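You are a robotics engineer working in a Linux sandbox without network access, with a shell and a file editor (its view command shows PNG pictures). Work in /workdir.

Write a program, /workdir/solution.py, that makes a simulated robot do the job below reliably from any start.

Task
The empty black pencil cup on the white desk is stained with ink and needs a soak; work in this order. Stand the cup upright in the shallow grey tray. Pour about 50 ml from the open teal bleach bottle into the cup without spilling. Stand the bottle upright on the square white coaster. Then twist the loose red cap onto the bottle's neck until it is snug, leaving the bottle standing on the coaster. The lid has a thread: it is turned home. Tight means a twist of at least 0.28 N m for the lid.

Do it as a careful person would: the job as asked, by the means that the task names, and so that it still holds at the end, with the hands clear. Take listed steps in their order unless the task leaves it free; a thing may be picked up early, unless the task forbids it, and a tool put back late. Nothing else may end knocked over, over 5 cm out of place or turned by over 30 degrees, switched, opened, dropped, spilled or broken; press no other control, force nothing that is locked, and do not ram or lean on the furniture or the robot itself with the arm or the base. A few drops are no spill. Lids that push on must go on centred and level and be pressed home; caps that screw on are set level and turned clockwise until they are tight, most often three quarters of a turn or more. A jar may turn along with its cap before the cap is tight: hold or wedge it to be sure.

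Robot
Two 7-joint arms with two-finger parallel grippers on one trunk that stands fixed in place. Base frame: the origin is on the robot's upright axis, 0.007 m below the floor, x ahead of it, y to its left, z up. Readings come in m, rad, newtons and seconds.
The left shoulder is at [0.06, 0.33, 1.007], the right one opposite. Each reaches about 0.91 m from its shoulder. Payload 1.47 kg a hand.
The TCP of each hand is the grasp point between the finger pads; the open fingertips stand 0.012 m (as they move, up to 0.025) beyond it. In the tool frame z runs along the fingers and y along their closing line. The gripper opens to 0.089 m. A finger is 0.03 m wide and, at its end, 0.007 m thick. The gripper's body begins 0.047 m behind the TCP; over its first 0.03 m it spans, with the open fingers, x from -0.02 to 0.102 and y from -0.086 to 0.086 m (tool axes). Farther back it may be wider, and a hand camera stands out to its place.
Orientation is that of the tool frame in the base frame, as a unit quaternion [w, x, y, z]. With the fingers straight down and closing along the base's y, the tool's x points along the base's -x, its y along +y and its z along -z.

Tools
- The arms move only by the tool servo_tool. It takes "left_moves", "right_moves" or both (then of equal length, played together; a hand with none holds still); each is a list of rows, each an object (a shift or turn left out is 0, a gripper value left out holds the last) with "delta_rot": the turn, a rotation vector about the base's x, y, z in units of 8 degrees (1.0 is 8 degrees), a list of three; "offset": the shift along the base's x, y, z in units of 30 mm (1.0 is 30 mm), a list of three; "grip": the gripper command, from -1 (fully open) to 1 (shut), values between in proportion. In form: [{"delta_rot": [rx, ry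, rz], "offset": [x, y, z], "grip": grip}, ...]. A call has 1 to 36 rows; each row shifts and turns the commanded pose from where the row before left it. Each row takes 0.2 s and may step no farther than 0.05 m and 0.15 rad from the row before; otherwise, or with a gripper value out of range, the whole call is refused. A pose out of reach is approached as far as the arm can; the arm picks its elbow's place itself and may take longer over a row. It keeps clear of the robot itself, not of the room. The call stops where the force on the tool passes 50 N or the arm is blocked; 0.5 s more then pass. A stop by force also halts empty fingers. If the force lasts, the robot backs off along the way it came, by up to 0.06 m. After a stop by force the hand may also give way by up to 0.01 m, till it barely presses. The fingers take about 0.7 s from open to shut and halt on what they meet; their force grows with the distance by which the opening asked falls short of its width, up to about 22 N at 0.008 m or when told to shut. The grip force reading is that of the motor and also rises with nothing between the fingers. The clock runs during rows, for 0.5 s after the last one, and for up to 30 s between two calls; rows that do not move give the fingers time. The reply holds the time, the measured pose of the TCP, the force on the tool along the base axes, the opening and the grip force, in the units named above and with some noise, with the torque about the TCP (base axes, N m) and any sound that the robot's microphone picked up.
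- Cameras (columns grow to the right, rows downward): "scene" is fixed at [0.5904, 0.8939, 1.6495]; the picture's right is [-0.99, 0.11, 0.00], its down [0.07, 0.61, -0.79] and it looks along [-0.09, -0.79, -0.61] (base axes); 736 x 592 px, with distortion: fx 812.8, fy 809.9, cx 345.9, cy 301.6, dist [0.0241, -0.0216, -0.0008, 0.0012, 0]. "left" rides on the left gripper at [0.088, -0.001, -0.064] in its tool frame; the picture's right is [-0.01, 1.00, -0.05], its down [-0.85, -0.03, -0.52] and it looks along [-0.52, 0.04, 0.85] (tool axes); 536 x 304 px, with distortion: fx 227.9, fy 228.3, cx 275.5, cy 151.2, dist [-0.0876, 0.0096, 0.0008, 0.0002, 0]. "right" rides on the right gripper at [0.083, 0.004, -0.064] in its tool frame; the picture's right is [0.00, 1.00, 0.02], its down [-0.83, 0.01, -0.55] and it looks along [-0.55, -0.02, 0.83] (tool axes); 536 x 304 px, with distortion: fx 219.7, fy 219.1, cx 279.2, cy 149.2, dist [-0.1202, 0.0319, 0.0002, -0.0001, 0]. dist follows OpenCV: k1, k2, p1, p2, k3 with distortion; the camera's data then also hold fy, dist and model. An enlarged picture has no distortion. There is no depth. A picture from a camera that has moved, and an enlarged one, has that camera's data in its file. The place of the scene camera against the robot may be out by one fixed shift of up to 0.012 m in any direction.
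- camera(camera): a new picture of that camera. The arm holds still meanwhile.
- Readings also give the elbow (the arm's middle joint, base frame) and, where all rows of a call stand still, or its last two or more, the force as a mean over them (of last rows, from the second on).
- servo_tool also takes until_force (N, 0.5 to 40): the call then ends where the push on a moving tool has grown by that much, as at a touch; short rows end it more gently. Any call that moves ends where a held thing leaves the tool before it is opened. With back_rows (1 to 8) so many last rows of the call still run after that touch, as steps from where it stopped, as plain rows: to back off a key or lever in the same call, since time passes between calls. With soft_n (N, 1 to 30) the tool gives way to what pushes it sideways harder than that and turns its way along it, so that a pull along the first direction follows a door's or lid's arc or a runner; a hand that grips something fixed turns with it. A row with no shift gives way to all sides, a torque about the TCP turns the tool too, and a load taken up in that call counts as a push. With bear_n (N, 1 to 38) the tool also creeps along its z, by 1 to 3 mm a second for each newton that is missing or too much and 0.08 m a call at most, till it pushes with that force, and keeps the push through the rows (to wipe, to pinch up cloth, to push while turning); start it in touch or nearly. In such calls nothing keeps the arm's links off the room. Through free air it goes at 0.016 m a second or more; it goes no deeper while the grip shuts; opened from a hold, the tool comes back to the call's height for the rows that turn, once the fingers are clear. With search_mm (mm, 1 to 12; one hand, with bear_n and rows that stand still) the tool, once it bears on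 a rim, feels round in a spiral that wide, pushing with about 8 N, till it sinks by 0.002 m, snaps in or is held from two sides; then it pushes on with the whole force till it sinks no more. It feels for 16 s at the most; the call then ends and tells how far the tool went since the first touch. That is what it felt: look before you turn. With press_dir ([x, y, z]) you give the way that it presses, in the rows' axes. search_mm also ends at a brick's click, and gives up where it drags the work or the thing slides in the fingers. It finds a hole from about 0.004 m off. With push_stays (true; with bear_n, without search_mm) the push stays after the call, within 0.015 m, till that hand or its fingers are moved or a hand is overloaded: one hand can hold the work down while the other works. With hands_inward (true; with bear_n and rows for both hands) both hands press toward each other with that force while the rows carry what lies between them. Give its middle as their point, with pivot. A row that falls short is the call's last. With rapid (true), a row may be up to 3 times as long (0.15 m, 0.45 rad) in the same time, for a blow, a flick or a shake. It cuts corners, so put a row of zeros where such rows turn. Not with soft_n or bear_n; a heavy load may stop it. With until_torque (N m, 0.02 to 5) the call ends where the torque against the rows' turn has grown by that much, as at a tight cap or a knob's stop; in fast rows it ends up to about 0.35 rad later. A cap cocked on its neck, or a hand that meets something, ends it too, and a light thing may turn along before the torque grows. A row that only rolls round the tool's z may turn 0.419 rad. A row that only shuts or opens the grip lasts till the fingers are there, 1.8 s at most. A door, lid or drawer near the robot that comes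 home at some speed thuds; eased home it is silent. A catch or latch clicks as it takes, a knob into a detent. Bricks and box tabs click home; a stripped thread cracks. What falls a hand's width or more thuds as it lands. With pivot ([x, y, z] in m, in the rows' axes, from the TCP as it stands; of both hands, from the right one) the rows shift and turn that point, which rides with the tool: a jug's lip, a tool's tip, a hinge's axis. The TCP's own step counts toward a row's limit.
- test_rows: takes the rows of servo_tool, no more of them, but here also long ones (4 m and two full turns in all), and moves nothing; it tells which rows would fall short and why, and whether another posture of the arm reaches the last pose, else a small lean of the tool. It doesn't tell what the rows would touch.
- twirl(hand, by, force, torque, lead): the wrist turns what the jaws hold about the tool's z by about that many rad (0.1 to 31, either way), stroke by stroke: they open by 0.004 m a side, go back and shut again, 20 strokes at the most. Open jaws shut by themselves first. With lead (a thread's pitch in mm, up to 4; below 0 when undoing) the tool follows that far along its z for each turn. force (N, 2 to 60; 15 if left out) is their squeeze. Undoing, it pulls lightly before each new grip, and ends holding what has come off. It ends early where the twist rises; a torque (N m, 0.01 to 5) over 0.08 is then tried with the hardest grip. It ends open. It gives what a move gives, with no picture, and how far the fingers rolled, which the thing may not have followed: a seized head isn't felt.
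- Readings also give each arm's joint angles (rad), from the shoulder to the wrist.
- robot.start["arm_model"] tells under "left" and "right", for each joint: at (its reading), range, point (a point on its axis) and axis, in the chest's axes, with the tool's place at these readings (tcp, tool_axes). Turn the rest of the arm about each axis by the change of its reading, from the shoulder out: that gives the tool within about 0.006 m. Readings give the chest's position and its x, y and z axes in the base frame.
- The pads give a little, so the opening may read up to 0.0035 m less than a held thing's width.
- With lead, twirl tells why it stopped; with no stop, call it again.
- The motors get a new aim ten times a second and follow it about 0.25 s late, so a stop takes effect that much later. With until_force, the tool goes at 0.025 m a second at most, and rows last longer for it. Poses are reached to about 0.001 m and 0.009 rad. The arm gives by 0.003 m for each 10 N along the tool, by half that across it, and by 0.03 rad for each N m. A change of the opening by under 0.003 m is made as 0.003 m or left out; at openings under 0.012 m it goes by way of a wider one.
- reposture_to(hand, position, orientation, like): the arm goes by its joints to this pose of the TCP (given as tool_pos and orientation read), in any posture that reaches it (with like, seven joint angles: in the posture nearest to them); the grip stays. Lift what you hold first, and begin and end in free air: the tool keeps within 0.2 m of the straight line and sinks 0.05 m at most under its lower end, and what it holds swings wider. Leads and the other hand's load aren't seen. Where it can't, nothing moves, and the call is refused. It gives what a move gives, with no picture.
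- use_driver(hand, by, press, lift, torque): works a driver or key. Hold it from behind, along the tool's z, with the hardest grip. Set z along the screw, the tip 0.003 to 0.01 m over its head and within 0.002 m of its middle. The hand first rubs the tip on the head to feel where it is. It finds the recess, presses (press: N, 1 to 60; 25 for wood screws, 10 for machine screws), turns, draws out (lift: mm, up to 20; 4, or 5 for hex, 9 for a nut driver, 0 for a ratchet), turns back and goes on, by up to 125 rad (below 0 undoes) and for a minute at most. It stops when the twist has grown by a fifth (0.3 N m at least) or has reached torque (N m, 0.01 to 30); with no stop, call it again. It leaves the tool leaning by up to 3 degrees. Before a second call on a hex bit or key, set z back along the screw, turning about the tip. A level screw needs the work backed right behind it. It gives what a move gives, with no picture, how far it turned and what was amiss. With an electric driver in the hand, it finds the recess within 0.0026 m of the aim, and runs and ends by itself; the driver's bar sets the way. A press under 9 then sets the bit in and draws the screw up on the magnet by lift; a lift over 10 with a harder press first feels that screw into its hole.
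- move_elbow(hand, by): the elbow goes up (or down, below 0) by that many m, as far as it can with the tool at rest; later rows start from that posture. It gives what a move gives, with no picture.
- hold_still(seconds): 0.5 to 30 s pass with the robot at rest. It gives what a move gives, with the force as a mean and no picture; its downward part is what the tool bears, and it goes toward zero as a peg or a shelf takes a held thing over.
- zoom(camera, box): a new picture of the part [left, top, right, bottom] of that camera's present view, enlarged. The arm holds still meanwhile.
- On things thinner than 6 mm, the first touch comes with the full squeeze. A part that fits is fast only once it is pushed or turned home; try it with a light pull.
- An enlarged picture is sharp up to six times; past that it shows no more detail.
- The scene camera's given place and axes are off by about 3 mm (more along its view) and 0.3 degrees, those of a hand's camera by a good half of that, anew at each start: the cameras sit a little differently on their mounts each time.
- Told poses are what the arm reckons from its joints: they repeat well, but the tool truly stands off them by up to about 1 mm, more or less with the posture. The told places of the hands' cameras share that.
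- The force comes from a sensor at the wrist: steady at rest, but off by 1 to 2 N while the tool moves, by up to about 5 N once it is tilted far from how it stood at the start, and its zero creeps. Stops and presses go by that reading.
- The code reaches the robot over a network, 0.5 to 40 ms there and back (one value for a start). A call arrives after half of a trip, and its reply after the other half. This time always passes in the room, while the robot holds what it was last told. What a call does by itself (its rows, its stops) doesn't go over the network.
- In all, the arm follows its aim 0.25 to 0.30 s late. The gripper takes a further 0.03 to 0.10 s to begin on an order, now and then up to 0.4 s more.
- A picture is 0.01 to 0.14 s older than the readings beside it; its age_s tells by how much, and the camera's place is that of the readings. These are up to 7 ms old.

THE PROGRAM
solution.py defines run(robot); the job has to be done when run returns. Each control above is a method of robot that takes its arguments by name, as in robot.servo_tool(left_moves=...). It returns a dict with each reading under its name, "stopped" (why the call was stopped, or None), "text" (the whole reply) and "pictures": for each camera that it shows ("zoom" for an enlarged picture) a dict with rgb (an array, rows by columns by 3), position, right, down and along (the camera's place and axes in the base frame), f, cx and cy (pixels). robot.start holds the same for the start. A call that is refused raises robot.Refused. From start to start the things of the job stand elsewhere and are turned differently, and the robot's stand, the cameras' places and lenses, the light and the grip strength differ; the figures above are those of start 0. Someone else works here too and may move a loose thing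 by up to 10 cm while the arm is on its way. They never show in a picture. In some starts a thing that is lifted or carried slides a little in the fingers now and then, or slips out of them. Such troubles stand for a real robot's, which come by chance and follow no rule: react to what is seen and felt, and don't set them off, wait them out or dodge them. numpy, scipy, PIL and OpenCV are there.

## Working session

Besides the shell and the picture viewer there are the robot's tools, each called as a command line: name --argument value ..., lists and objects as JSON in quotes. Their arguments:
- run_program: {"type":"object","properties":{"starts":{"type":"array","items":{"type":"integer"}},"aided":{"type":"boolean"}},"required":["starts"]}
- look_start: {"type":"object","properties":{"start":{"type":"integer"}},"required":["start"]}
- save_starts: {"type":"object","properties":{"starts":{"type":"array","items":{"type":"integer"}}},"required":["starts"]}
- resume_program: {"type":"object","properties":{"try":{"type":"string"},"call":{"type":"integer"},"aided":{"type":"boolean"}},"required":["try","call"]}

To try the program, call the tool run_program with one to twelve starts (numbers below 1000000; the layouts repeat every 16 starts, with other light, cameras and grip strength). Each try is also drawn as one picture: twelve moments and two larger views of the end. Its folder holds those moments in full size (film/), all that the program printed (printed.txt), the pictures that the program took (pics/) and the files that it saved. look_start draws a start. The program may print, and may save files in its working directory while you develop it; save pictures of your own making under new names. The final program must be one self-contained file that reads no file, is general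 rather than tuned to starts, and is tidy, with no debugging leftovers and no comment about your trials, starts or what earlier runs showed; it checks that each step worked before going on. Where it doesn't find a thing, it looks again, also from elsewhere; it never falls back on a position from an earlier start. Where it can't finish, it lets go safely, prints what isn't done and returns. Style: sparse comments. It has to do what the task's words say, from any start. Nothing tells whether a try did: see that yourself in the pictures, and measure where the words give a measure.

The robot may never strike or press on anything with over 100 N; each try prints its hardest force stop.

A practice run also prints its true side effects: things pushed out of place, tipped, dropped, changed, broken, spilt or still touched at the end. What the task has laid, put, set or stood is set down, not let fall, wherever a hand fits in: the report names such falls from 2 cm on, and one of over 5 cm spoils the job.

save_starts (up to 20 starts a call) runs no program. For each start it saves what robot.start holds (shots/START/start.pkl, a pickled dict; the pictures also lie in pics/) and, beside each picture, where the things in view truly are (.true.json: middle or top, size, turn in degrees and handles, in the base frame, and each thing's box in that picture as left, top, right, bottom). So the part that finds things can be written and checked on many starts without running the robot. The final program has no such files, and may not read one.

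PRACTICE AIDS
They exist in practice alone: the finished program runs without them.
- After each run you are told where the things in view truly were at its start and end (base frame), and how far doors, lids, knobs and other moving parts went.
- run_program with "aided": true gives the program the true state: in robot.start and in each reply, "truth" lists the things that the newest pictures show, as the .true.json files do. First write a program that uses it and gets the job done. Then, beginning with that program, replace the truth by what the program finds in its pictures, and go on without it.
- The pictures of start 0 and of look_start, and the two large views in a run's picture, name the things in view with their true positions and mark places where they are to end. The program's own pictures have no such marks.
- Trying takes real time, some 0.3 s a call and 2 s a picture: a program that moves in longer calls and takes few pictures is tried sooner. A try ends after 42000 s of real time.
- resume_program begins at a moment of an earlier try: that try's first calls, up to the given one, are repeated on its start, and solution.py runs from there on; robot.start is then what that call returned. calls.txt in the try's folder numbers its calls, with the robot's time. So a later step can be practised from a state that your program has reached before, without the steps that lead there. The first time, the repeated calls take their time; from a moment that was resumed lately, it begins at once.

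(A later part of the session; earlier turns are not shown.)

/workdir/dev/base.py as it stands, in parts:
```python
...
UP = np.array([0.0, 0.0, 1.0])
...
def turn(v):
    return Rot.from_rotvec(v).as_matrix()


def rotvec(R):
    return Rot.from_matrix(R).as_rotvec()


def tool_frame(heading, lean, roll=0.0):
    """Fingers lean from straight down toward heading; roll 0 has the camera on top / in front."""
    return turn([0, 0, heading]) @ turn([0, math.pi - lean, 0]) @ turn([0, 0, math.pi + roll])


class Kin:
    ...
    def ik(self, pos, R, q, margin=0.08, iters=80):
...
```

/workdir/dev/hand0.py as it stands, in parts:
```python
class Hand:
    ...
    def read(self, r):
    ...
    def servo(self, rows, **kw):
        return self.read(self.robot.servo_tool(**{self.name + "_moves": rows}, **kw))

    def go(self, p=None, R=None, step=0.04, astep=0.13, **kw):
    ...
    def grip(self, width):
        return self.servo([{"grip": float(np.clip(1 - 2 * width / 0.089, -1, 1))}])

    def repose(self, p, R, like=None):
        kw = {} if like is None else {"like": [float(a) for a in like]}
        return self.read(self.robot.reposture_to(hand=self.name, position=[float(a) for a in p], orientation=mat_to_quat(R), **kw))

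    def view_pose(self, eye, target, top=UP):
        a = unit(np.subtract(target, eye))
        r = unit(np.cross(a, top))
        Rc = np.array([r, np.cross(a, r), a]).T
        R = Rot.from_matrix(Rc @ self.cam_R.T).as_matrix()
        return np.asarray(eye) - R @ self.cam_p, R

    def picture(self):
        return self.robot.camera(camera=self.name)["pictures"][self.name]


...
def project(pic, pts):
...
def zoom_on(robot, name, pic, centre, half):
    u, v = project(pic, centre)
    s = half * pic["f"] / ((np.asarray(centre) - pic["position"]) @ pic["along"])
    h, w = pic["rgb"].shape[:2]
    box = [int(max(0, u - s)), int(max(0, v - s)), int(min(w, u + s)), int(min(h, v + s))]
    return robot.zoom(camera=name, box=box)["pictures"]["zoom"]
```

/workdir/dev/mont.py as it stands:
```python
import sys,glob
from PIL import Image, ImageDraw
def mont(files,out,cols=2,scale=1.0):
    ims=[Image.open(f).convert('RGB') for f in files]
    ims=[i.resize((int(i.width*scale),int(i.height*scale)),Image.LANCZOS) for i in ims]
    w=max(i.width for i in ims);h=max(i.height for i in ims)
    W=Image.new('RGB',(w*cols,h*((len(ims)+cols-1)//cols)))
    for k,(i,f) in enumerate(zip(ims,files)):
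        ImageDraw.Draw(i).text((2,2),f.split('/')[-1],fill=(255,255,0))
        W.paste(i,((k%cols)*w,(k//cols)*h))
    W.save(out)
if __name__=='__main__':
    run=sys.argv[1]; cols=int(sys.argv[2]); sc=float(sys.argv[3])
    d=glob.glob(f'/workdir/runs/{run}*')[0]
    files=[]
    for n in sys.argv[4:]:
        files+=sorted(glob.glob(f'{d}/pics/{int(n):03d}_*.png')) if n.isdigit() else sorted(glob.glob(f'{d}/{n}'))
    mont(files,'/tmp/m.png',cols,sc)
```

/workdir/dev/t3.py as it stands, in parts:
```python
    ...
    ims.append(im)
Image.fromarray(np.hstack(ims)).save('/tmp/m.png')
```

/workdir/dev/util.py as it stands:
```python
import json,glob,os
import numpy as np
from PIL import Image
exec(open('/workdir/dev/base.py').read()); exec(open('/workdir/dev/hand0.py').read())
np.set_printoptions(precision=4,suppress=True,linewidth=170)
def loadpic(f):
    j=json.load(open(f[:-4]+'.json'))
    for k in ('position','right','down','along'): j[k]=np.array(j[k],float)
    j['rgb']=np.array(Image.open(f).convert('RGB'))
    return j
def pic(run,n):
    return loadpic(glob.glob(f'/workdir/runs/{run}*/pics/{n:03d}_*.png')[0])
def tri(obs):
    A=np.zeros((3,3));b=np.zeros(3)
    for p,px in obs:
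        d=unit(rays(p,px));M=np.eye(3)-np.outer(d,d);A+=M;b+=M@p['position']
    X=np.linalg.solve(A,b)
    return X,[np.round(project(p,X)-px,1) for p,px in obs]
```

run_program --starts '[1]'

```text
start 1: the program crashed; ended at 2 s after 2 calls; force stops 0; side effects: none; picture: runs/004_start1/film.png
truly, at the start (base frame, m): pencil cup middle [0.768, 0.247, 0.793], turned -76.0 degrees; stone tray middle [0.589, 0.226, 0.755], turned 101.0 degrees; bleach bottle middle [0.614, 0.012, 0.877], turned 174.0 degrees; transfer coaster middle [0.619, -0.139, 0.749], turned -67.0 degrees
truly, at the end (base frame, m): pencil cup middle [0.768, 0.247, 0.793], turned -76.0 degrees; stone tray middle [0.589, 0.226, 0.755], turned 101.0 degrees; bleach bottle middle [0.614, 0.012, 0.877], turned 174.0 degrees; transfer coaster middle [0.619, -0.139, 0.749], turned -67.0 degrees; desk lamp middle [0.733, 0.309, 0.905], turned -85.0 degrees; cd player play button middle [0.722, 0.143, 0.849], slid to -0.0 (shut 0.0, open 0.003); cd player skip button middle [0.724, 0.117, 0.849], slid to -0.0 (shut 0.0, open 0.003); cd player stop button middle [0.732, 0.033, 0.849], slid to -0.0 (shut 0.0, open 0.003); cd player lid middle [0.809, 0.09, 0.875], turned to -0.0 degrees (shut 0.0, open 85.0); desk lamp power switch middle [0.675, 0.349, 0.779], turned to -0.0 degrees (shut 0.0, open 50.0)
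truly, parts that move: cd player play button slides from 0 (shut) to 3 (open) mm: -0 at the start, -0 to -0 on the way, -0 at the end; cd player skip button slides from 0 (shut) to 3 (open) mm: -0 at the start, -0 to -0 on the way, -0 at the end; cd player stop button slides from 0 (shut) to 3 (open) mm: -0 at the start, -0 to -0 on the way, -0 at the end; cd player lid turns from 0 (shut) to 85 (open) degrees: -0 at the start, -0 to -0 on the way, -0 at the end; desk lamp power switch turns from 0 (shut) to 50 (open) degrees: -0 at the start, -0 to -0 on the way, -0 at the end
[ 1.007 -0.813 -0.442  2.524 -1.33   0.778 -1.861]
Traceback (most recent call last):
  File "solution.py", line 176, in run
    Rh.repose(p, R); print(Rh.q)
    ~~~~~~~~~^^^^^^
  File "solution.py", line 113, in repose
    return self.read(self.robot.reposture_to(hand=self.name, position=[float(a) for a in p], orientation=mat_to_quat(R), **kw))
                     ~~~~~~~~~~~~~~~~~~~~~~~^^^^^^^^^^^^^^^^^^^^^^^^^^^^^^^^^^^^^^^^^^^^^^^^^^^^^^^^^^^^^^^^^^^^^^^^^^^^^^^^^^
Refused: it found no way there; nothing moved
```

```bash
cd /workdir/dev && cat > ex3.py <<'EOF'
import pickle
def run(robot):
    np.set_printoptions(precision=4, suppress=True, linewidth=160)
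    L, Rh = Hand(robot, "left"), Hand(robot, "right")
    r = math.radians
    out = []
    L.repose((0.62, 0.22, 1.2), tool_frame(0, r(60), math.pi), like=[0.5, 0.2, -0.3, 2.2, -2.0, 0.4, -0.6])
    print(L.q)
    p, R = Rh.view_pose((0.56, -0.2, 1.23), (0.56, 0.22, 1.23), top=[1, 0, 0])
    Rh.repose(p, R); print(Rh.q)
    for w in (0.089, 0.07, 0.02, 0.0):
        L.grip(w); print(L.opening)
        pic = Rh.picture()
        out.append((zoom_on(robot, "right", pic, (0.55, 0.22, 1.23), 0.11), L.p, L.R, L.opening))
    L.repose(L.p, tool_frame(0, r(60), -math.pi / 2)); print(L.q)
    for w in (0.02, 0.07, 0.089):
        L.grip(w); print(L.opening)
        pic = Rh.picture()
        out.append((zoom_on(robot, "right", pic, (0.55, 0.22, 1.23), 0.11), L.p, L.R, L.opening))
    L.repose((0.4, 0.45, 1.25), tool_frame(0, r(20), math.pi))
    p, R = Rh.view_pose((0.74, -0.25, 0.985), (0.72, 0.25, 0.975), top=[1, 0, 0])
    Rh.go(p + [0, 0, 0.2], R); Rh.go(p); print(Rh.q)
    pic = Rh.picture()
    out.append((zoom_on(robot, "right", pic, (0.72, 0.25, 0.93), 0.14), L.p, L.R, L.opening))
    pickle.dump(out, open("o.pkl", "wb"))
EOF
cat base.py hand0.py ex3.py > ../solution.py
```

```text
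(no output)
```

run_program --starts '[1]' --aided true

```text
start 1: the program ran to its end; ended at 23 s after 29 calls; force stops 0; side effects: none; picture: runs/005_start1/film.png
truly, at the start (base frame, m): pencil cup middle [0.768, 0.247, 0.793], turned -76.0 degrees; stone tray middle [0.589, 0.226, 0.755], turned 101.0 degrees; bleach bottle middle [0.614, 0.012, 0.877], turned 174.0 degrees; transfer coaster middle [0.619, -0.139, 0.749], turned -67.0 degrees
truly, at the end (base frame, m): pencil cup middle [0.768, 0.247, 0.793], turned -76.0 degrees; stone tray middle [0.589, 0.226, 0.755], turned 101.0 degrees; bleach bottle middle [0.614, 0.012, 0.877], turned 174.0 degrees; transfer coaster middle [0.619, -0.139, 0.749], turned -67.0 degrees; cd player stop button middle [0.732, 0.033, 0.849], slid to -0.0 (shut 0.0, open 0.003); lid middle [0.78, -0.16, 0.759], turned -28.0 degrees; book middle [0.727, -0.294, 0.779], turned -81.0 degrees; book middle [0.718, -0.304, 0.763], turned -91.0 degrees; cd player lid middle [0.809, 0.09, 0.875], turned to -0.0 degrees (shut 0.0, open 85.0); book middle [0.648, -0.311, 0.749], turned -83.0 degrees; cd player skip button middle [0.724, 0.117, 0.849], slid to -0.0 (shut 0.0, open 0.003); cd player middle [0.796, 0.089, 0.802], turned -85.0 degrees; cd player play button middle [0.722, 0.143, 0.849], slid to -0.0 (shut 0.0, open 0.003); spiral notebook middle [0.733, -0.277, 0.634], turned -79.0 degrees; spiral notebook middle [0.728, -0.274, 0.623], turned -79.0 degrees; spiral notebook middle [0.723, -0.271, 0.612], turned -79.0 degrees
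truly, parts that move: cd player play button slides from 0 (shut) to 3 (open) mm: -0 at the start, -0 to -0 on the way, -0 at the end; cd player skip button slides from 0 (shut) to 3 (open) mm: -0 at the start, -0 to -0 on the way, -0 at the end; cd player lid turns from 0 (shut) to 85 (open) degrees: -0 at the start, -0 to -0 on the way, -0 at the end; cd player stop button slides from 0 (shut) to 3 (open) mm: -0 at the start, -0 to -0 on the way, -0 at the end; desk lamp power switch turns from 0 (shut) to 50 (open) degrees: -0 at the start, -0 to -0 on the way, -0 at the end
[ 0.892 -0.323 -0.609  2.096 -1.005  0.429 -2.187]
[ 0.602 -0.426 -0.347  2.241  1.574  0.798 -0.215]
0.0887
0.0699
0.0197
0.0
[-0.955 -0.564  1.04   2.128  0.782  0.319  1.243]
0.02
0.0699
0.0887
[ 0.389  0.534 -0.52   1.854  1.923  1.424 -0.66 ]
```

```bash
cd /workdir/dev; cat > t5.py <<'EOF'
from util import *
import pickle
o=pickle.load(open(glob.glob('../runs/005*/o.pkl')[0],'rb'))
def rect(p,org,u,v,ur,vr,res=0.0006):
    U=np.arange(*ur,res);V=np.arange(*vr,res)[::-1]
    P=org+U[None,:,None]*u+V[:,None,None]*v
    uv=project(p,P).astype(np.float32)
    im=cv2.remap(p['rgb'],uv[...,0],uv[...,1],cv2.INTER_LINEAR).copy()
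    im=(255*(im/255.)**0.6).astype(np.uint8)
    for a in np.arange(-0.4,0.4,0.02):
        c=int(round((a-ur[0])/res))
        if 0<=c<len(U): im[::6,c]=(255,0,0); cv2.putText(im,str(round(a*100)),(c-6,12),0,0.35,(255,0,0),1)
        r=int(round((vr[1]-a)/res))
        if 0<=r<len(V): im[r,::6]=(255,0,0); cv2.putText(im,str(round(a*100)),(0,r),0,0.35,(255,0,0),1)
    return im
ims=[]
for i in (0,2):
    p,P,R,w=o[i]; ims.append(rect(p,P,R[:,2],-R[:,0],(-0.26,0.04),(-0.12,0.08)))
for i in (4,5,6):
    p,P,R,w=o[i]; ims.append(rect(p,P,R[:,2],R[:,1]*np.sign(R[2,1]),(-0.26,0.04),(-0.10,0.10)))
d=np.radians(5)
ims.append(rect(o[7][0],np.array([0.768,0.247,0.745])+0.04*np.array([-np.sin(d),np.cos(d),0]),np.array([np.cos(d),np.sin(d),0]),UP,(-0.18,0.12),(0.13,0.33)))
ims=[i[:333,:500] for i in ims]
Image.fromarray(np.vstack([np.hstack(ims[:3]),np.hstack(ims[3:])])).save('/tmp/m.png')
EOF
python3 t5.py && echo ok
```

```text
ok
```

View /tmp/m.png

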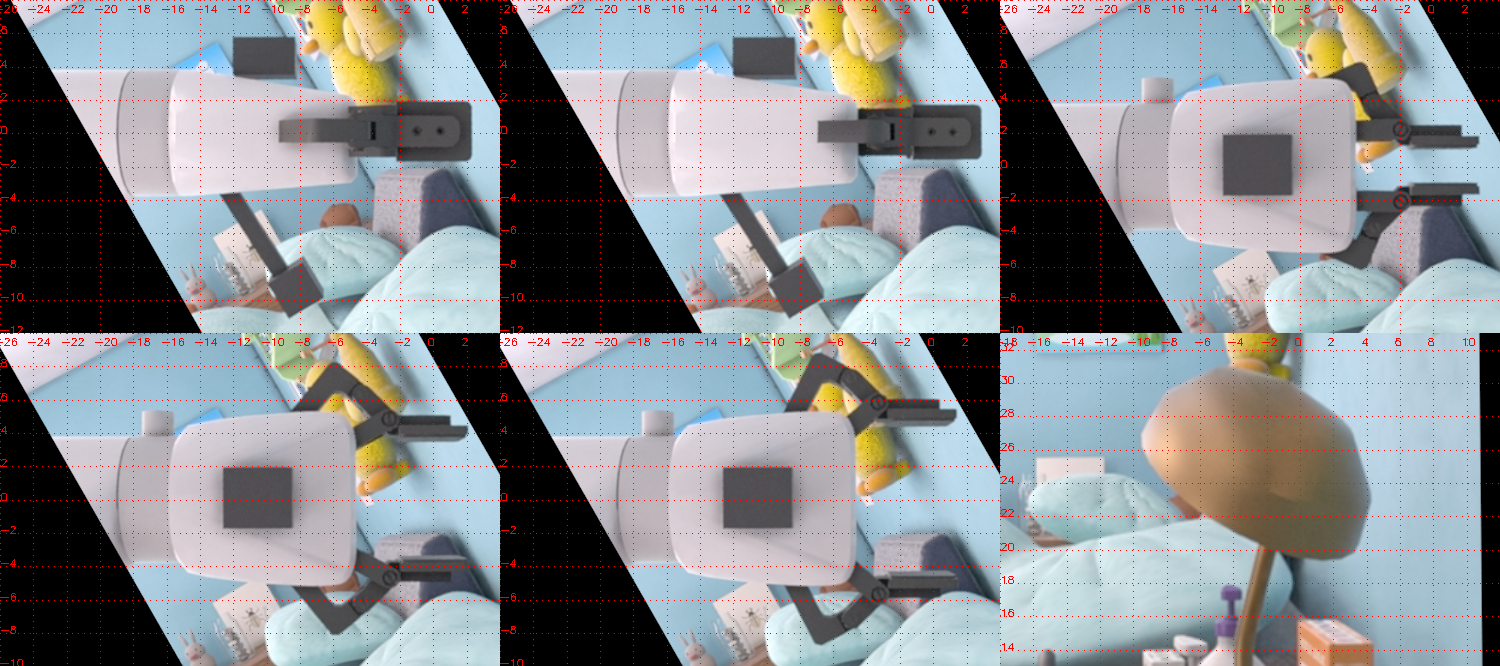

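```bash
cd /workdir/dev && cat > aid1.py <<'EOF'
rad = math.radians
def flat(h): return np.array([math.cos(h), math.sin(h), 0.0])

def rows_through(poses, p, R):
    rows = []
    for p2, R2 in poses:
        rows.append({"offset": ((p2 - p) / 0.03).tolist(), "delta_rot": (np.degrees(rotvec(R2 @ R.T)) / 8).tolist()})
        p, R = p2, R2
    return rows

def play(h, poses, **kw):
    rows = rows_through(poses, h.p, h.R)
    for i in range(0, len(rows), 36):
        r = h.servo(rows[i:i + 36], **kw)
        if r["stopped"]:
            print("stopped", r["stopped"]); break
    return r

def log(tag, h):
    print(tag, h.last["clock"], "p", h.p, "q", h.q, "F", h.force, h.torque, "w", h.opening, h.last["stopped"])

T = {}
def truth(r):
    for t in r.get("truth") or []:
        T[t["name"]] = t

def shot(robot, name, c, half):
    r = robot.camera(camera=name); truth(r)
    return zoom_on(robot, name, r["pictures"][name], c, half)

def do_cup(robot, L, Rh):
    cup = np.array(T["pencil cup"]["centre"]); desk = T["pencil cup"]["foot_top_z"][0]; cup[2] = desk
    tray = np.array(T["stone tray"]["centre"]); tray[2] = desk
    hd = rad(10); f, s = flat(hd), flat(hd + math.pi / 2)
    R = tool_frame(hd, rad(58), math.pi)
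    L.repose((0.5, cup[1], 1.15), tool_frame(hd, rad(40), math.pi), like=[-0.9, 0.7, 1.3, 2.3, -2.0, 0.9, -1.2]); log("park", L)
    a, n = R[:, 2], -R[:, 0]
    corner = cup + s * 0.039 + f * 0.010 + UP * (0.095 - 0.017)
    tcp = corner + 0.015 * n - 0.025 * a
    print("tcp rel", tcp - cup)
    L.go(tcp - 0.13 * a, R); log("pre", L)
    shot(robot, "left", cup + UP * 0.07, 0.07)
    L.grip(0.02)
    L.go(tcp - 0.03 * a); log("pre2", L)
    shot(robot, "left", cup + UP * 0.07, 0.07)
    L.go(tcp, step=0.01, until_force=5); log("in", L)
    shot(robot, "right", cup + UP * 0.1, 0.1)
    L.grip(0); log("shut", L)
    print(robot.hold_still(seconds=1)["left_mean force"])
    L.go(L.p + UP * 0.008, step=0.004); log("lift", L)
    print(robot.hold_still(seconds=1)["left_mean force"])
    shot(robot, "left", cup + UP * 0.07, 0.07); print(T["pencil cup"])
    L.go(L.p - flat(rad(5)) * 0.06 + UP * 0.035, step=0.015); log("out", L)
    L.go(tcp - cup + tray + UP * 0.035, step=0.02); log("over", L)
    shot(robot, "right", tray + UP * 0.1, 0.1); print(T["pencil cup"])
    L.go(L.p - UP * 0.04, step=0.004, until_force=3); log("down", L); print(L.p - (tcp - cup + tray))
    L.grip(0.02)
    L.go(L.p - 0.06 * a + UP * 0.01, step=0.02); log("off", L)
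    L.go(L.p + [-0.02, 0.15, 0.12]); log("away", L)
    shot(robot, "left", tray + UP * 0.05, 0.1); print(T["pencil cup"])

def run(robot):
    np.set_printoptions(precision=4, suppress=True, linewidth=200)
    truth(robot.start)
    L, Rh = Hand(robot, "left"), Hand(robot, "right")
    Rh.repose((0.5, -0.15, 1.15), tool_frame(rad(50), rad(40), 0), like=[0, -0.2, 0.3, 1.9, 0.2, 1.0, 0.5]); log("R", Rh)
    do_cup(robot, L, Rh)
EOF
cat base.py hand0.py aid1.py > ../solution.py
```

```text
(no output)
```

run_program --starts '[1]' --aided true

```text
start 1: the program ran to its end; ended at 29 s after 28 calls; force stops 0; side effects: none; picture: runs/006_start1/film.png
truly, at the start (base frame, m): pencil cup middle [0.768, 0.247, 0.793], turned -76.0 degrees; stone tray middle [0.589, 0.226, 0.755], turned 101.0 degrees; bleach bottle middle [0.614, 0.012, 0.877], turned 174.0 degrees; transfer coaster middle [0.619, -0.139, 0.749], turned -67.0 degrees
truly, at the end (base frame, m): pencil cup middle [0.591, 0.226, 0.797], turned -75.0 degrees; stone tray middle [0.589, 0.226, 0.755], turned 101.0 degrees; bleach bottle middle [0.614, 0.012, 0.877], turned 174.0 degrees; transfer coaster middle [0.619, -0.139, 0.749], turned -67.0 degrees; desk lamp middle [0.733, 0.309, 0.905], turned -85.0 degrees; desk lamp power switch middle [0.675, 0.349, 0.779], turned to -0.0 degrees (shut 0.0, open 50.0); soap dispenser pump middle [0.673, 0.582, 0.832], slid to -0.0 (shut 0.0, open 0.013); headset middle [0.535, 0.591, 0.754], turned -77.0 degrees; shampoo pump bottle pump middle [0.709, 0.667, 0.872], slid to -0.0 (shut 0.0, open 0.013); soap dispenser middle [0.678, 0.573, 0.745], turned -65.0 degrees; cd player play button middle [0.722, 0.143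, 0.849], slid to -0.0 (shut 0.0, open 0.003); cd player skip button middle [0.724, 0.117, 0.849], slid to -0.0 (shut 0.0, open 0.003); sleeve pack middle [0.637, 0.69, 0.742], turned -75.0 degrees; shampoo pump bottle middle [0.71, 0.657, 0.765], turned -85.0 degrees; cd player stop button middle [0.732, 0.033, 0.849], slid to -0.0 (shut 0.0, open 0.003); sleeve pack middle [0.807, 0.585, 0.764], turned -81.0 degrees
truly, parts that move: cd player stop button slides from 0 (shut) to 3 (open) mm: -0 at the start, -0 to -0 on the way, -0 at the end; cd player play button slides from 0 (shut) to 3 (open) mm: -0 at the start, -0 to -0 on the way, -0 at the end; cd player skip button slides from 0 (shut) to 3 (open) mm: -0 at the start, -0 to -0 on the way, -0 at the end; desk lamp power switch turns from 0 (shut) to 50 (open) degrees: -0 at the start, -0 to -0 on the way, -0 at the end; cd player lid turns from 0 (shut) to 85 (open) degrees: -0 at the start, -0 to -0 on the way, -0 at the end; desk drawer slides from 0 (shut) to 300 (open) mm: 0 at the start, 0 to 0 on the way, 0 at the end; soap dispenser pump slides from 0 (shut) to 13 (open) mm: -0 at the start, -0 to -0 on the way, -0 at the end; shampoo pump bottle pump slides from 0 (shut) to 13 (open) mm: -0 at the start, -0 to -0 on the way, -0 at the end
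02] q [ 0.799 -0.487 -0.443  2.206  0.192  0.775 -0.632] F [ 0.8 -0.8 -2.9] [ 0.3  -0.09  0.1 ] w 0.0887 None
park 6.8 p [0.4999 0.247  1.1501] q [-1.569  0.93   2.409  2.206 -1.211  1.419 -1.957] F [-0.9  0.3  0.4] [-0.03  0.04 -0.06] w 0.0887 None
tcp rel [-0.01    0.0378  0.104 ]
pre 8.7 p [0.6493 0.2651 0.9175] q [-1.18   0.902  1.489  2.286 -2.267  0.976 -1.347] F [-1.5  0.3  0.9] [-0.04  0.16 -0.11] w 0.0887 None
pre2 11.4 p [0.7332 0.2802 0.8656] q [-0.941  1.084  1.257  1.972 -2.398  0.913 -1.412] F [-1.5  0.3  0.8] [-0.04  0.13 -0.12] w 0.0197 None
in 13.2 p [0.758  0.2858 0.8481] q [-0.874  1.14   1.203  1.861 -2.426  0.876 -1.429] F [-1.6  0.3  1. ] [-0.04  0.16 -0.11] w 0.0197 None
shut 14.2 p [0.7579 0.2858 0.8483] q [-0.876  1.138  1.203  1.861 -2.423  0.874 -1.433] F [-1.7  0.3  1.7] [-0.02  0.23 -0.12] w 0.0075 None
[-1.56, 0.31, 1.71]
lift 16.9 p [0.7585 0.2859 0.8566] q [-0.887  1.14   1.223  1.866 -2.409  0.885 -1.454] F [-1.4  0.5 -0.7] [ 0.01  0.17 -0.13] w 0.0075 None
[-1.49, 0.5, -0.65]
{'name': 'pencil cup', 'centre': [0.77, 0.248, 0.801], 'size': [0.086, 0.084, 0.095], 'yaw': -75.0, 'tilt': 0, 'foot_top_z': [0.753, 0.849]}
out 20.0 p [0.6982 0.281  0.8921] q [-1.052  0.988  1.342  2.112 -2.339  0.927 -1.388] F [-1.4  0.5 -0.6] [ 0.01  0.19 -0.13] w 0.0075 None
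over 22.0 p [0.5781 0.2633 0.8828] q [-1.314  0.869  1.545  2.532 -2.349  1.044 -1.197] F [-1.3  1.1 -0.8] [-0.02  0.17 -0.16] w 0.0075 None
{'name': 'pencil cup', 'centre': [0.59, 0.226, 0.827], 'size': [0.086, 0.084, 0.095], 'yaw': -75.0, 'tilt': 0, 'foot_top_z': [0.78, 0.875]}
stopped stopped in row 11 (left hand): the force on the tool changed by as much as was asked; the commanded pose now lies on the row's line, as far along as the tool got
down 24.8 p [0.5795 0.2632 0.8519] q [-1.232  0.885  1.429  2.522 -2.442  1.063 -1.127] F [-1.1  0.2  1. ] [-0.04  0.18 -0.1 ] w 0.0075 stopped in row 11 (left hand): the force on the tool changed by as much as was asked; the commanded pose now lies on the row's line, as far along as the tool got
[ 0.0005 -0.0006  0.0029]
off 27.0 p [0.5293 0.2545 0.8937] q [-1.464  0.841  1.719  2.688 -2.283  1.079 -1.164] F [-1.4  0.5  0.8] [-0.04  0.15 -0.11] w 0.02 None
away 29.4 p [0.5096 0.4042 1.0133] q [-2.199  1.086  2.051  2.693 -1.944  0.721 -1.854] F [-1.5  0.4  1. ] [-0.05  0.16 -0.11] w 0.02 None
{'name': 'pencil cup', 'centre': [0.591, 0.226, 0.797], 'size': [0.086, 0.084, 0.095], 'yaw': -75.0, 'tilt': 0, 'foot_top_z': [0.749, 0.844]}
```

```bash
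cd /workdir/dev; ls ../runs/006*/pics/*.png | xargs -n1 basename | tr '\n' ' '; python3 mont.py 006 3 0.9 'pics/00[3-9]_left.png' 'pics/01*_left.png' 'pics/*_zoom.png'
```

```text
000_left.png 000_right.png 000_scene.png 005_left.png 006_zoom.png 009_left.png 010_zoom.png 013_right.png 014_zoom.png 020_left.png 021_zoom.png 024_right.png 025_zoom.png 031_left.png 032_zoom.png 
```

View /tmp/m.png

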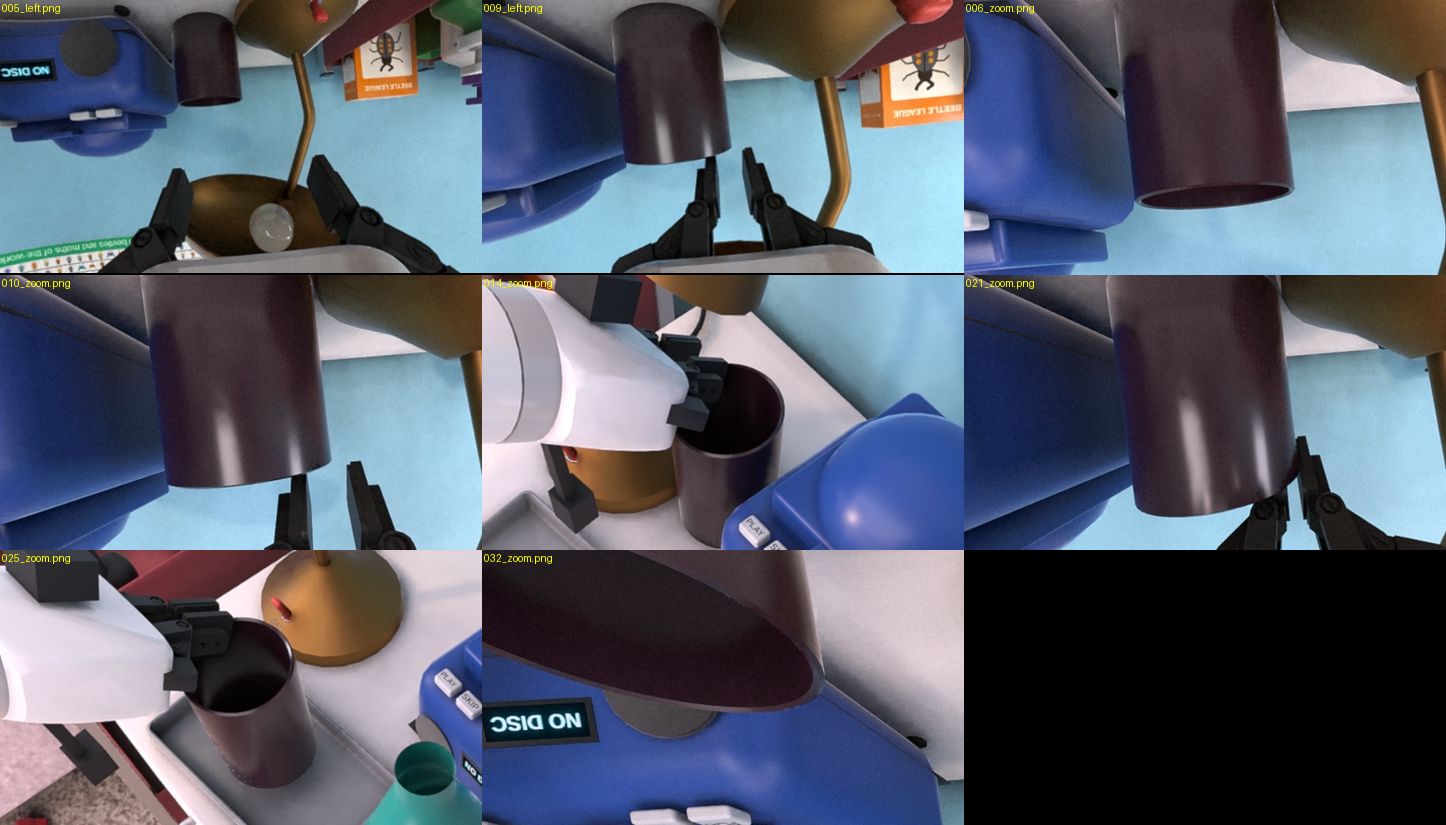

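```bash
cd /workdir/dev && python3 - <<'EOF'
s=open('aid1.py').read()
s=s[:s.index('def run(robot)')]
open('aid_common.py','w').write(s)
EOF
cat > aid2.py <<'EOF'
def exact(h, p, R, seed):
    q = h.kin.ik(np.array(p, float), R, seed)
    return h.repose(p, R, like=seed if q is None else q)

GZ = 0.12
def pour_pose(th, hd, cup, rim, desk):
    f, s = flat(hd), flat(hd + math.pi / 2)
    Rb = turn(-f * th)
    lip = cup - s * (0.008 + 0.125 * max(0, 1 - th / rad(50)) ** 1.5)
    lip[2] = max(rim + 0.016 + 0.045 * math.cos(th), desk + 0.035 + 0.2425 * math.cos(th) + 0.02 * math.sin(th),
                 desk + 0.035 + (0.2425 - GZ) * math.cos(th) + 0.066 * math.sin(th))
    return lip + Rb @ (-s * 0.015 - UP * (0.2425 - GZ) - f * 0.004), Rb @ tool_frame(hd, math.pi / 2)

def weigh(robot, t=1.0):
    return np.array(robot.hold_still(seconds=t)["right_mean force"])

def grab_bottle(robot, L, Rh, desk, bot, hd):
    R = tool_frame(hd, math.pi / 2); f = flat(hd)
    tcp = bot + UP * GZ - f * 0.004
    exact(Rh, tcp - f * 0.07 + UP * 0.25, R, [0.1, 0.2, 0.5, 2.2, -2.4, 1.2, 2.6]); log("park", Rh)
    Rh.go(tcp - f * 0.07 + UP * 0.08); log("look", Rh)
    shot(robot, "right", bot + UP * 0.22, 0.05)
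    Rh.go(tcp - f * 0.07); log("pre", Rh)
    Rh.go(tcp, step=0.01, until_force=4); log("in", Rh)
    print("empty", weigh(robot, 2))
    Rh.grip(0); log("shut", Rh)
    Rh.go(tcp + UP * 0.035, step=0.007); log("lift", Rh)
    print("full", weigh(robot, 2))
    shot(robot, "right", bot + UP * 0.22, 0.05); print(T["bleach bottle"])

def run(robot):
    np.set_printoptions(precision=4, suppress=True, linewidth=200)
    robot.start["pictures"] = {n: robot.camera(camera=n)["pictures"][n] for n in ("left", "right")}
    L, Rh = Hand(robot, "left"), Hand(robot, "right")
    desk = 0.745; cup = np.array([0.591, 0.226, 0.749]); bot = np.array([0.614, 0.012, desk]); hd = rad(-6)
    p, R = L.view_pose(cup + [0.0, 0.16, 0.30], cup + UP * 0.08, top=[0, 1, 0])
    L.go(p, R); log("L", L)
    grab_bottle(robot, L, Rh, desk, bot, hd)
    pp = lambda d: pour_pose(rad(d), hd, cup.copy(), cup[2] + 0.095, desk)
    Rh.go(*pp(0), step=0.01); log("pour0", Rh)
    play(Rh, [pp(d) for d in np.arange(2, 51, 2)]); log("50", Rh)
    shot(robot, "left", cup + UP * 0.1, 0.07); print(T["bleach bottle"])
    d = 50; W = []
    while d < 95:
        a, b = pp(d), pp(d + 1); d += 1
        Rh.servo(rows_through([b], *a))
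        w = weigh(robot, 1.5); W.append(w[2])
        print(d, Rh.last["clock"], w, Rh.torque, round(math.degrees(math.acos(Rh.R[2, 0])), 2), Rh.opening)
        if len(W) > 6 and W[-1] - W[-2] > 0.12:
            shot(robot, "left", cup + UP * 0.07, 0.07)
            for i in range(4): print("   ", weigh(robot, 1.5))
        if len(W) > 6 and W[-1] - W[-4] > 0.5: break
    shot(robot, "left", cup + UP * 0.07, 0.07)
    play(Rh, [pp(e) for e in np.arange(d - 2, 0, -2)] + [pp(0)]); log("back", Rh)
    print("full", weigh(robot, 2))
    shot(robot, "left", cup + UP * 0.07, 0.07); print(T["bleach bottle"], T["pencil cup"])
    for i in range(10): print("   ", weigh(robot, 10))
EOF
cat base.py hand0.py aid_common.py aid2.py > ../solution.py
```

```text
(no output)
```

resume_program --try "006_start1" --call 28 --aided true

```text
start 1: the program ran to its end; ended at 382 s after 184 calls; force stops 0; side effects: bleach bottle is still touched; picture: runs/007_start1/film.png
truly, at the start (base frame, m): pencil cup middle [0.768, 0.247, 0.793], turned -76.0 degrees; stone tray middle [0.589, 0.226, 0.755], turned 101.0 degrees; bleach bottle middle [0.614, 0.012, 0.877], turned 174.0 degrees; transfer coaster middle [0.619, -0.139, 0.749], turned -67.0 degrees
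truly, at the end (base frame, m): pencil cup middle [0.591, 0.226, 0.797], turned -75.0 degrees; stone tray middle [0.589, 0.226, 0.755], turned 101.0 degrees; bleach bottle middle [0.577, 0.079, 0.911], turned 175.0 degrees; transfer coaster middle [0.619, -0.139, 0.749], turned -67.0 degrees; cd player skip button middle [0.724, 0.117, 0.849], slid to -0.0 (shut 0.0, open 0.003); desk lamp middle [0.733, 0.309, 0.905], turned -85.0 degrees; cd player play button middle [0.722, 0.143, 0.849], slid to -0.0 (shut 0.0, open 0.003); cd player stop button middle [0.732, 0.033, 0.849], slid to -0.0 (shut 0.0, open 0.003); desk lamp power switch middle [0.675, 0.349, 0.779], turned to -0.0 degrees (shut 0.0, open 50.0); cd player lid middle [0.809, 0.09, 0.875], turned to -0.0 degrees (shut 0.0, open 85.0); cd player middle [0.796, 0.089, 0.802], turned -85.0 degrees; desk drawer middle [0.653, 0.254, 0.633], slid to 0.0 (shut 0.0, open 0.3); lid middle [0.78, -0.16, 0.759], turned -28.0 degrees; headset middle [0.535, 0.591, 0.754], turned -77.0 degrees; shampoo pump bottle pump middle [0.709, 0.667, 0.872], slid to -0.0 (shut 0.0, open 0.013); sleeve pack middle [0.807, 0.585, 0.764], turned -81.0 degrees
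truly, parts that move: cd player stop button slides from 0 (shut) to 3 (open) mm: -0 at the start, -0 to -0 on the way, -0 at the end; cd player play button slides from 0 (shut) to 3 (open) mm: -0 at the start, -0 to -0 on the way, -0 at the end; cd player skip button slides from 0 (shut) to 3 (open) mm: -0 at the start, -0 to -0 on the way, -0 at the end; desk lamp power switch turns from 0 (shut) to 50 (open) degrees: -0 at the start, -0 to -0 on the way, -0 at the end; cd player lid turns from 0 (shut) to 85 (open) degrees: -0 at the start, -0 to -0 on the way, -0 at the end; desk drawer slides from 0 (shut) to 300 (open) mm: 0 at the start, 0 to 0 on the way, 0 at the end; soap dispenser pump slides from 0 (shut) to 13 (open) mm: -0 at the start, -0 to -0 on the way, -0 at the end; shampoo pump bottle pump slides from 0 (shut) to 13 (open) mm: -0 at the start, -0 to -0 on the way, -0 at the end
  -3.47 -3.67] [0.09 0.01 0.53] 76.01 0.0676
77 157.9 [-1.74 -3.37 -3.58] [ 0.08 -0.01  0.51] 76.82 0.0676
78 160.7 [-1.77 -3.57 -3.45] [0.08 0.01 0.52] 77.8 0.0676
    [-1.75 -3.57 -3.46]
    [-1.76 -3.57 -3.45]
    [-1.77 -3.57 -3.46]
    [-1.79 -3.59 -3.45]
79 171.5 [-1.57 -3.63 -3.73] [ 0.07 -0.03  0.5 ] 78.9 0.0676
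80 174.3 [-1.68 -3.53 -3.64] [ 0.07 -0.01  0.52] 79.88 0.0676
81 177.0 [-1.63 -3.54 -3.47] [0.07 0.02 0.51] 80.85 0.0676
    [-1.63 -3.54 -3.46]
    [-1.63 -3.56 -3.46]
    [-1.62 -3.55 -3.46]
    [-1.59 -3.54 -3.46]
82 188.0 [-1.68 -3.44 -3.5 ] [0.07 0.02 0.51] 82.07 0.0676
83 190.8 [-1.71 -3.59 -3.55] [0.05 0.   0.54] 82.87 0.0676
84 193.5 [-1.76 -3.71 -3.74] [ 0.04 -0.01  0.54] 83.84 0.0676
85 196.3 [-1.96 -3.59 -3.58] [0.04 0.   0.55] 84.76 0.0676
    [-1.95 -3.61 -3.57]
    [-1.94 -3.62 -3.58]
    [-1.95 -3.6  -3.57]
    [-1.95 -3.58 -3.57]
86 207.1 [-1.65 -3.66 -3.6 ] [0.03 0.   0.55] 85.91 0.0676
87 209.9 [-1.85 -3.5  -3.66] [ 0.02 -0.01  0.53] 86.89 0.0676
88 212.7 [-1.7  -3.55 -3.58] [ 0.01 -0.01  0.54] 87.74 0.0676
89 215.4 [-1.82 -3.61 -3.72] [ 0.   -0.02  0.54] 88.83 0.0676
90 218.2 [-1.87 -3.58 -3.51] [0.   0.03 0.54] 89.8 0.0676
    [-1.87 -3.59 -3.49]
    [-1.87 -3.58 -3.48]
    [-1.87 -3.6  -3.46]
    [-1.89 -3.59 -3.47]
91 229.0 [-1.86 -3.59 -3.5 ] [-0.02  0.01  0.55] 90.83 0.0676
92 231.8 [-1.75 -3.65 -3.3 ] [-0.02  0.02  0.55] 91.82 0.0676
    [-1.74 -3.64 -3.17]
    [-1.72 -3.62 -3.12]
    [-1.75 -3.64 -3.05]
    [-1.74 -3.65 -2.99]
93 242.6 [-1.75 -3.7  -3.02] [-0.04  0.    0.57] 92.86 0.0676
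    [-1.73 -3.69 -2.93]
    [-1.73 -3.7  -2.82]
    [-1.71 -3.7  -2.76]
    [-1.72 -3.7  -2.71]
94 253.5 [-1.77 -3.64 -2.47] [-0.05  0.01  0.53] 94.0 0.0676
    [-1.78 -3.65 -2.36]
    [-1.77 -3.66 -2.27]
    [-1.77 -3.66 -2.19]
    [-1.76 -3.65 -2.13]
back 274.1 p [0.5717 0.0795 0.8998] q [ 0.503  0.744  0.567  1.923 -2.203  1.571  2.482] F [-2.  -3.5 -2. ] [-0.06  0.03  0.54] w 0.0676 None
full [-1.92 -3.65 -1.98]
{'name': 'bleach bottle', 'centre': [0.577, 0.079, 0.911], 'size': [0.088, 0.07, 0.263], 'yaw': 174.0, 'tilt': 0, 'foot_top_z': [0.78, 1.043]} {'name': 'pencil cup', 'centre': [0.591, 0.226, 0.797], 'size': [0.086, 0.084, 0.095], 'yaw': -75.0, 'tilt': 0, 'foot_top_z': [0.749, 0.844]}
    [-1.91 -3.68 -1.95]
    [-1.95 -3.7  -1.98]
    [-1.94 -3.72 -1.97]
    [-1.95 -3.71 -1.99]
    [-1.96 -3.7  -1.95]
    [-1.96 -3.71 -1.96]
    [-1.97 -3.69 -2.02]
    [-1.97 -3.71 -2.02]
    [-1.95 -3.7  -2.02]
    [-1.96 -3.68 -1.99]
```

```bash
cd /workdir/dev; cut -c1-200 ../runs/007*/printed.txt | grep -v "^    " | head -42 | cut -c1-170; ls ../runs/007*/pics/*zoom.png | wc -l; python3 - <<'EOF'
from mont import mont
import glob
f=sorted(glob.glob('../runs/007*/pics/*zoom.png'))
mont(f[:3]+f[-6:],'/tmp/m.png',3,0.9)
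EOF
```

```text
L 34.8 p [0.5923 0.3021 0.9829] q [-2.96  -0.99   2.499  0.59  -2.56  -1.662 -1.552] F [ 0.  -0.1  0.2] [ 0.02  0.01 -0.01] w 0.02 None
park 38.7 p [0.5407 0.0198 1.1145] q [ 0.304  0.059  0.656  2.142 -1.911  1.183  2.244] F [-1.4 -3.5 -0.1] [-0.06  0.01  0.52] w 0.0887 None
look 40.4 p [0.5402 0.0198 0.9454] q [ 0.415  0.457  0.6    2.203 -2.124  1.506  2.541] F [-1.8 -3.3  0.2] [-0.07  0.04  0.5 ] w 0.0887 None
pre 41.6 p [0.5406 0.0198 0.8652] q [ 0.459  0.691  0.557  2.152 -2.217  1.644  2.639] F [-1.6 -3.1 -0.1] [-0.07  0.02  0.47] w 0.0887 None
in 45.0 p [0.6099 0.0117 0.8645] q [ 0.405  0.747  0.483  2.007 -2.323  1.515  2.597] F [-1.7 -3.2 -0.2] [-0.07  0.    0.49] w 0.0887 None
empty [-1.74 -3.25 -0.15]
shut 49.1 p [0.6092 0.0118 0.8648] q [ 0.405  0.745  0.483  2.009 -2.323  1.517  2.599] F [-2.1 -3.6 -0.2] [-0.05 -0.04  0.5 ] w 0.0676 None
lift 50.9 p [0.6101 0.0125 0.9004] q [ 0.382  0.653  0.506  2.035 -2.288  1.466  2.557] F [-1.7 -3.5 -3.5] [-0.07  0.02  0.52] w 0.0676 None
full [-1.73 -3.38 -3.5 ]
{'name': 'bleach bottle', 'centre': [0.615, 0.012, 0.912], 'size': [0.088, 0.07, 0.263], 'yaw': 175.0, 'tilt': 0, 'foot_top_z': [0.78, 1.044]}
pour0 55.6 p [0.5715 0.0793 0.8994] q [ 0.513  0.742  0.555  1.923 -2.201  1.569  2.485] F [-1.6 -3.3 -3.5] [-0.06  0.01  0.5 ] w 0.0676 None
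50 61.2 p [0.5757 0.1154 0.8836] q [ 0.654  0.836  0.452  1.761 -2.157  1.545  1.595] F [-1.8 -3.2 -4.1] [ 0.1  -0.03  0.49] w 0.0676 None
{'name': 'bleach bottle', 'centre': [0.582, 0.125, 0.891], 'size': [0.088, 0.07, 0.263], 'yaw': 174.0, 'tilt': 50, 'foot_top_z': [0.779, 1.002]}
51 62.0 [-1.64 -3.37 -3.26] [0.11 0.04 0.51] 50.98 0.0676
52 64.8 [-1.48 -3.47 -3.56] [0.11 0.01 0.53] 52.18 0.0676
53 67.5 [-1.64 -3.24 -3.25] [0.11 0.04 0.49] 53.01 0.0676
54 70.3 [-1.62 -3.4  -3.35] [0.11 0.03 0.51] 53.99 0.0676
55 73.0 [-1.58 -3.2  -3.53] [ 0.11 -0.04  0.53] 55.04 0.0676
56 75.8 [-1.62 -3.33 -3.38] [0.11 0.03 0.49] 55.81 0.0676
57 78.5 [-1.52 -3.53 -3.54] [0.11 0.01 0.5 ] 57.0 0.0676
58 81.3 [-1.78 -3.24 -3.32] [0.13 0.11 0.51] 57.83 0.0676
59 92.1 [-1.44 -3.48 -3.4 ] [0.12 0.02 0.51] 58.86 0.0676
60 94.9 [-1.62 -3.41 -3.45] [0.12 0.01 0.5 ] 60.05 0.0676
61 97.6 [-1.52 -3.5  -3.63] [ 0.12 -0.01  0.52] 60.92 0.0676
62 100.4 [-1.69 -3.39 -3.46] [0.11 0.   0.51] 62.15 0.0676
63 111.2 [-1.63 -3.59 -3.55] [0.12 0.01 0.53] 62.99 0.0676
64 114.0 [-1.88 -3.42 -3.5 ] [0.12 0.02 0.5 ] 63.95 0.0676
65 116.8 [-1.61 -3.54 -3.39] [0.11 0.   0.51] 65.01 0.0676
66 119.5 [-1.67 -3.44 -3.63] [ 0.11 -0.02  0.51] 66.06 0.0676
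67 122.3 [-1.72 -3.51 -3.52] [0.12 0.04 0.54] 66.94 0.0676
68 125.0 [-1.6  -3.52 -3.4 ] [0.12 0.02 0.52] 67.75 0.0676
69 135.9 [-1.67 -3.6  -3.36] [ 0.1  -0.02  0.53] 68.69 0.0676
70 138.6 [-1.76 -3.48 -3.54] [0.1  0.   0.51] 69.97 0.0676
71 141.4 [-1.83 -3.65 -3.63] [ 0.1  -0.01  0.56] 70.96 0.0676
72 144.1 [-1.76 -3.53 -3.57] [0.1  0.   0.53] 71.89 0.0676
73 146.9 [-1.86 -3.67 -3.63] [0.1  0.01 0.57] 73.0 0.0676
74 149.7 [-1.78 -3.43 -3.62] [ 0.1  -0.02  0.52] 73.81 0.0676
75 152.4 [-1.81 -3.48 -3.68] [ 0.09 -0.03  0.51] 75.14 0.0676
76 155.2 [-1.8  -3.47 -3.67] [0.09 0.01 0.53] 76.01 0.0676
77 157.9 [-1.74 -3.37 -3.58] [ 0.08 -0.01  0.51] 76.82 0.0676
78 160.7 [-1.77 -3.57 -3.45] [0.08 0.01 0.52] 77.8 0.0676
79 171.5 [-1.57 -3.63 -3.73] [ 0.07 -0.03  0.5 ] 78.9 0.0676
16
```

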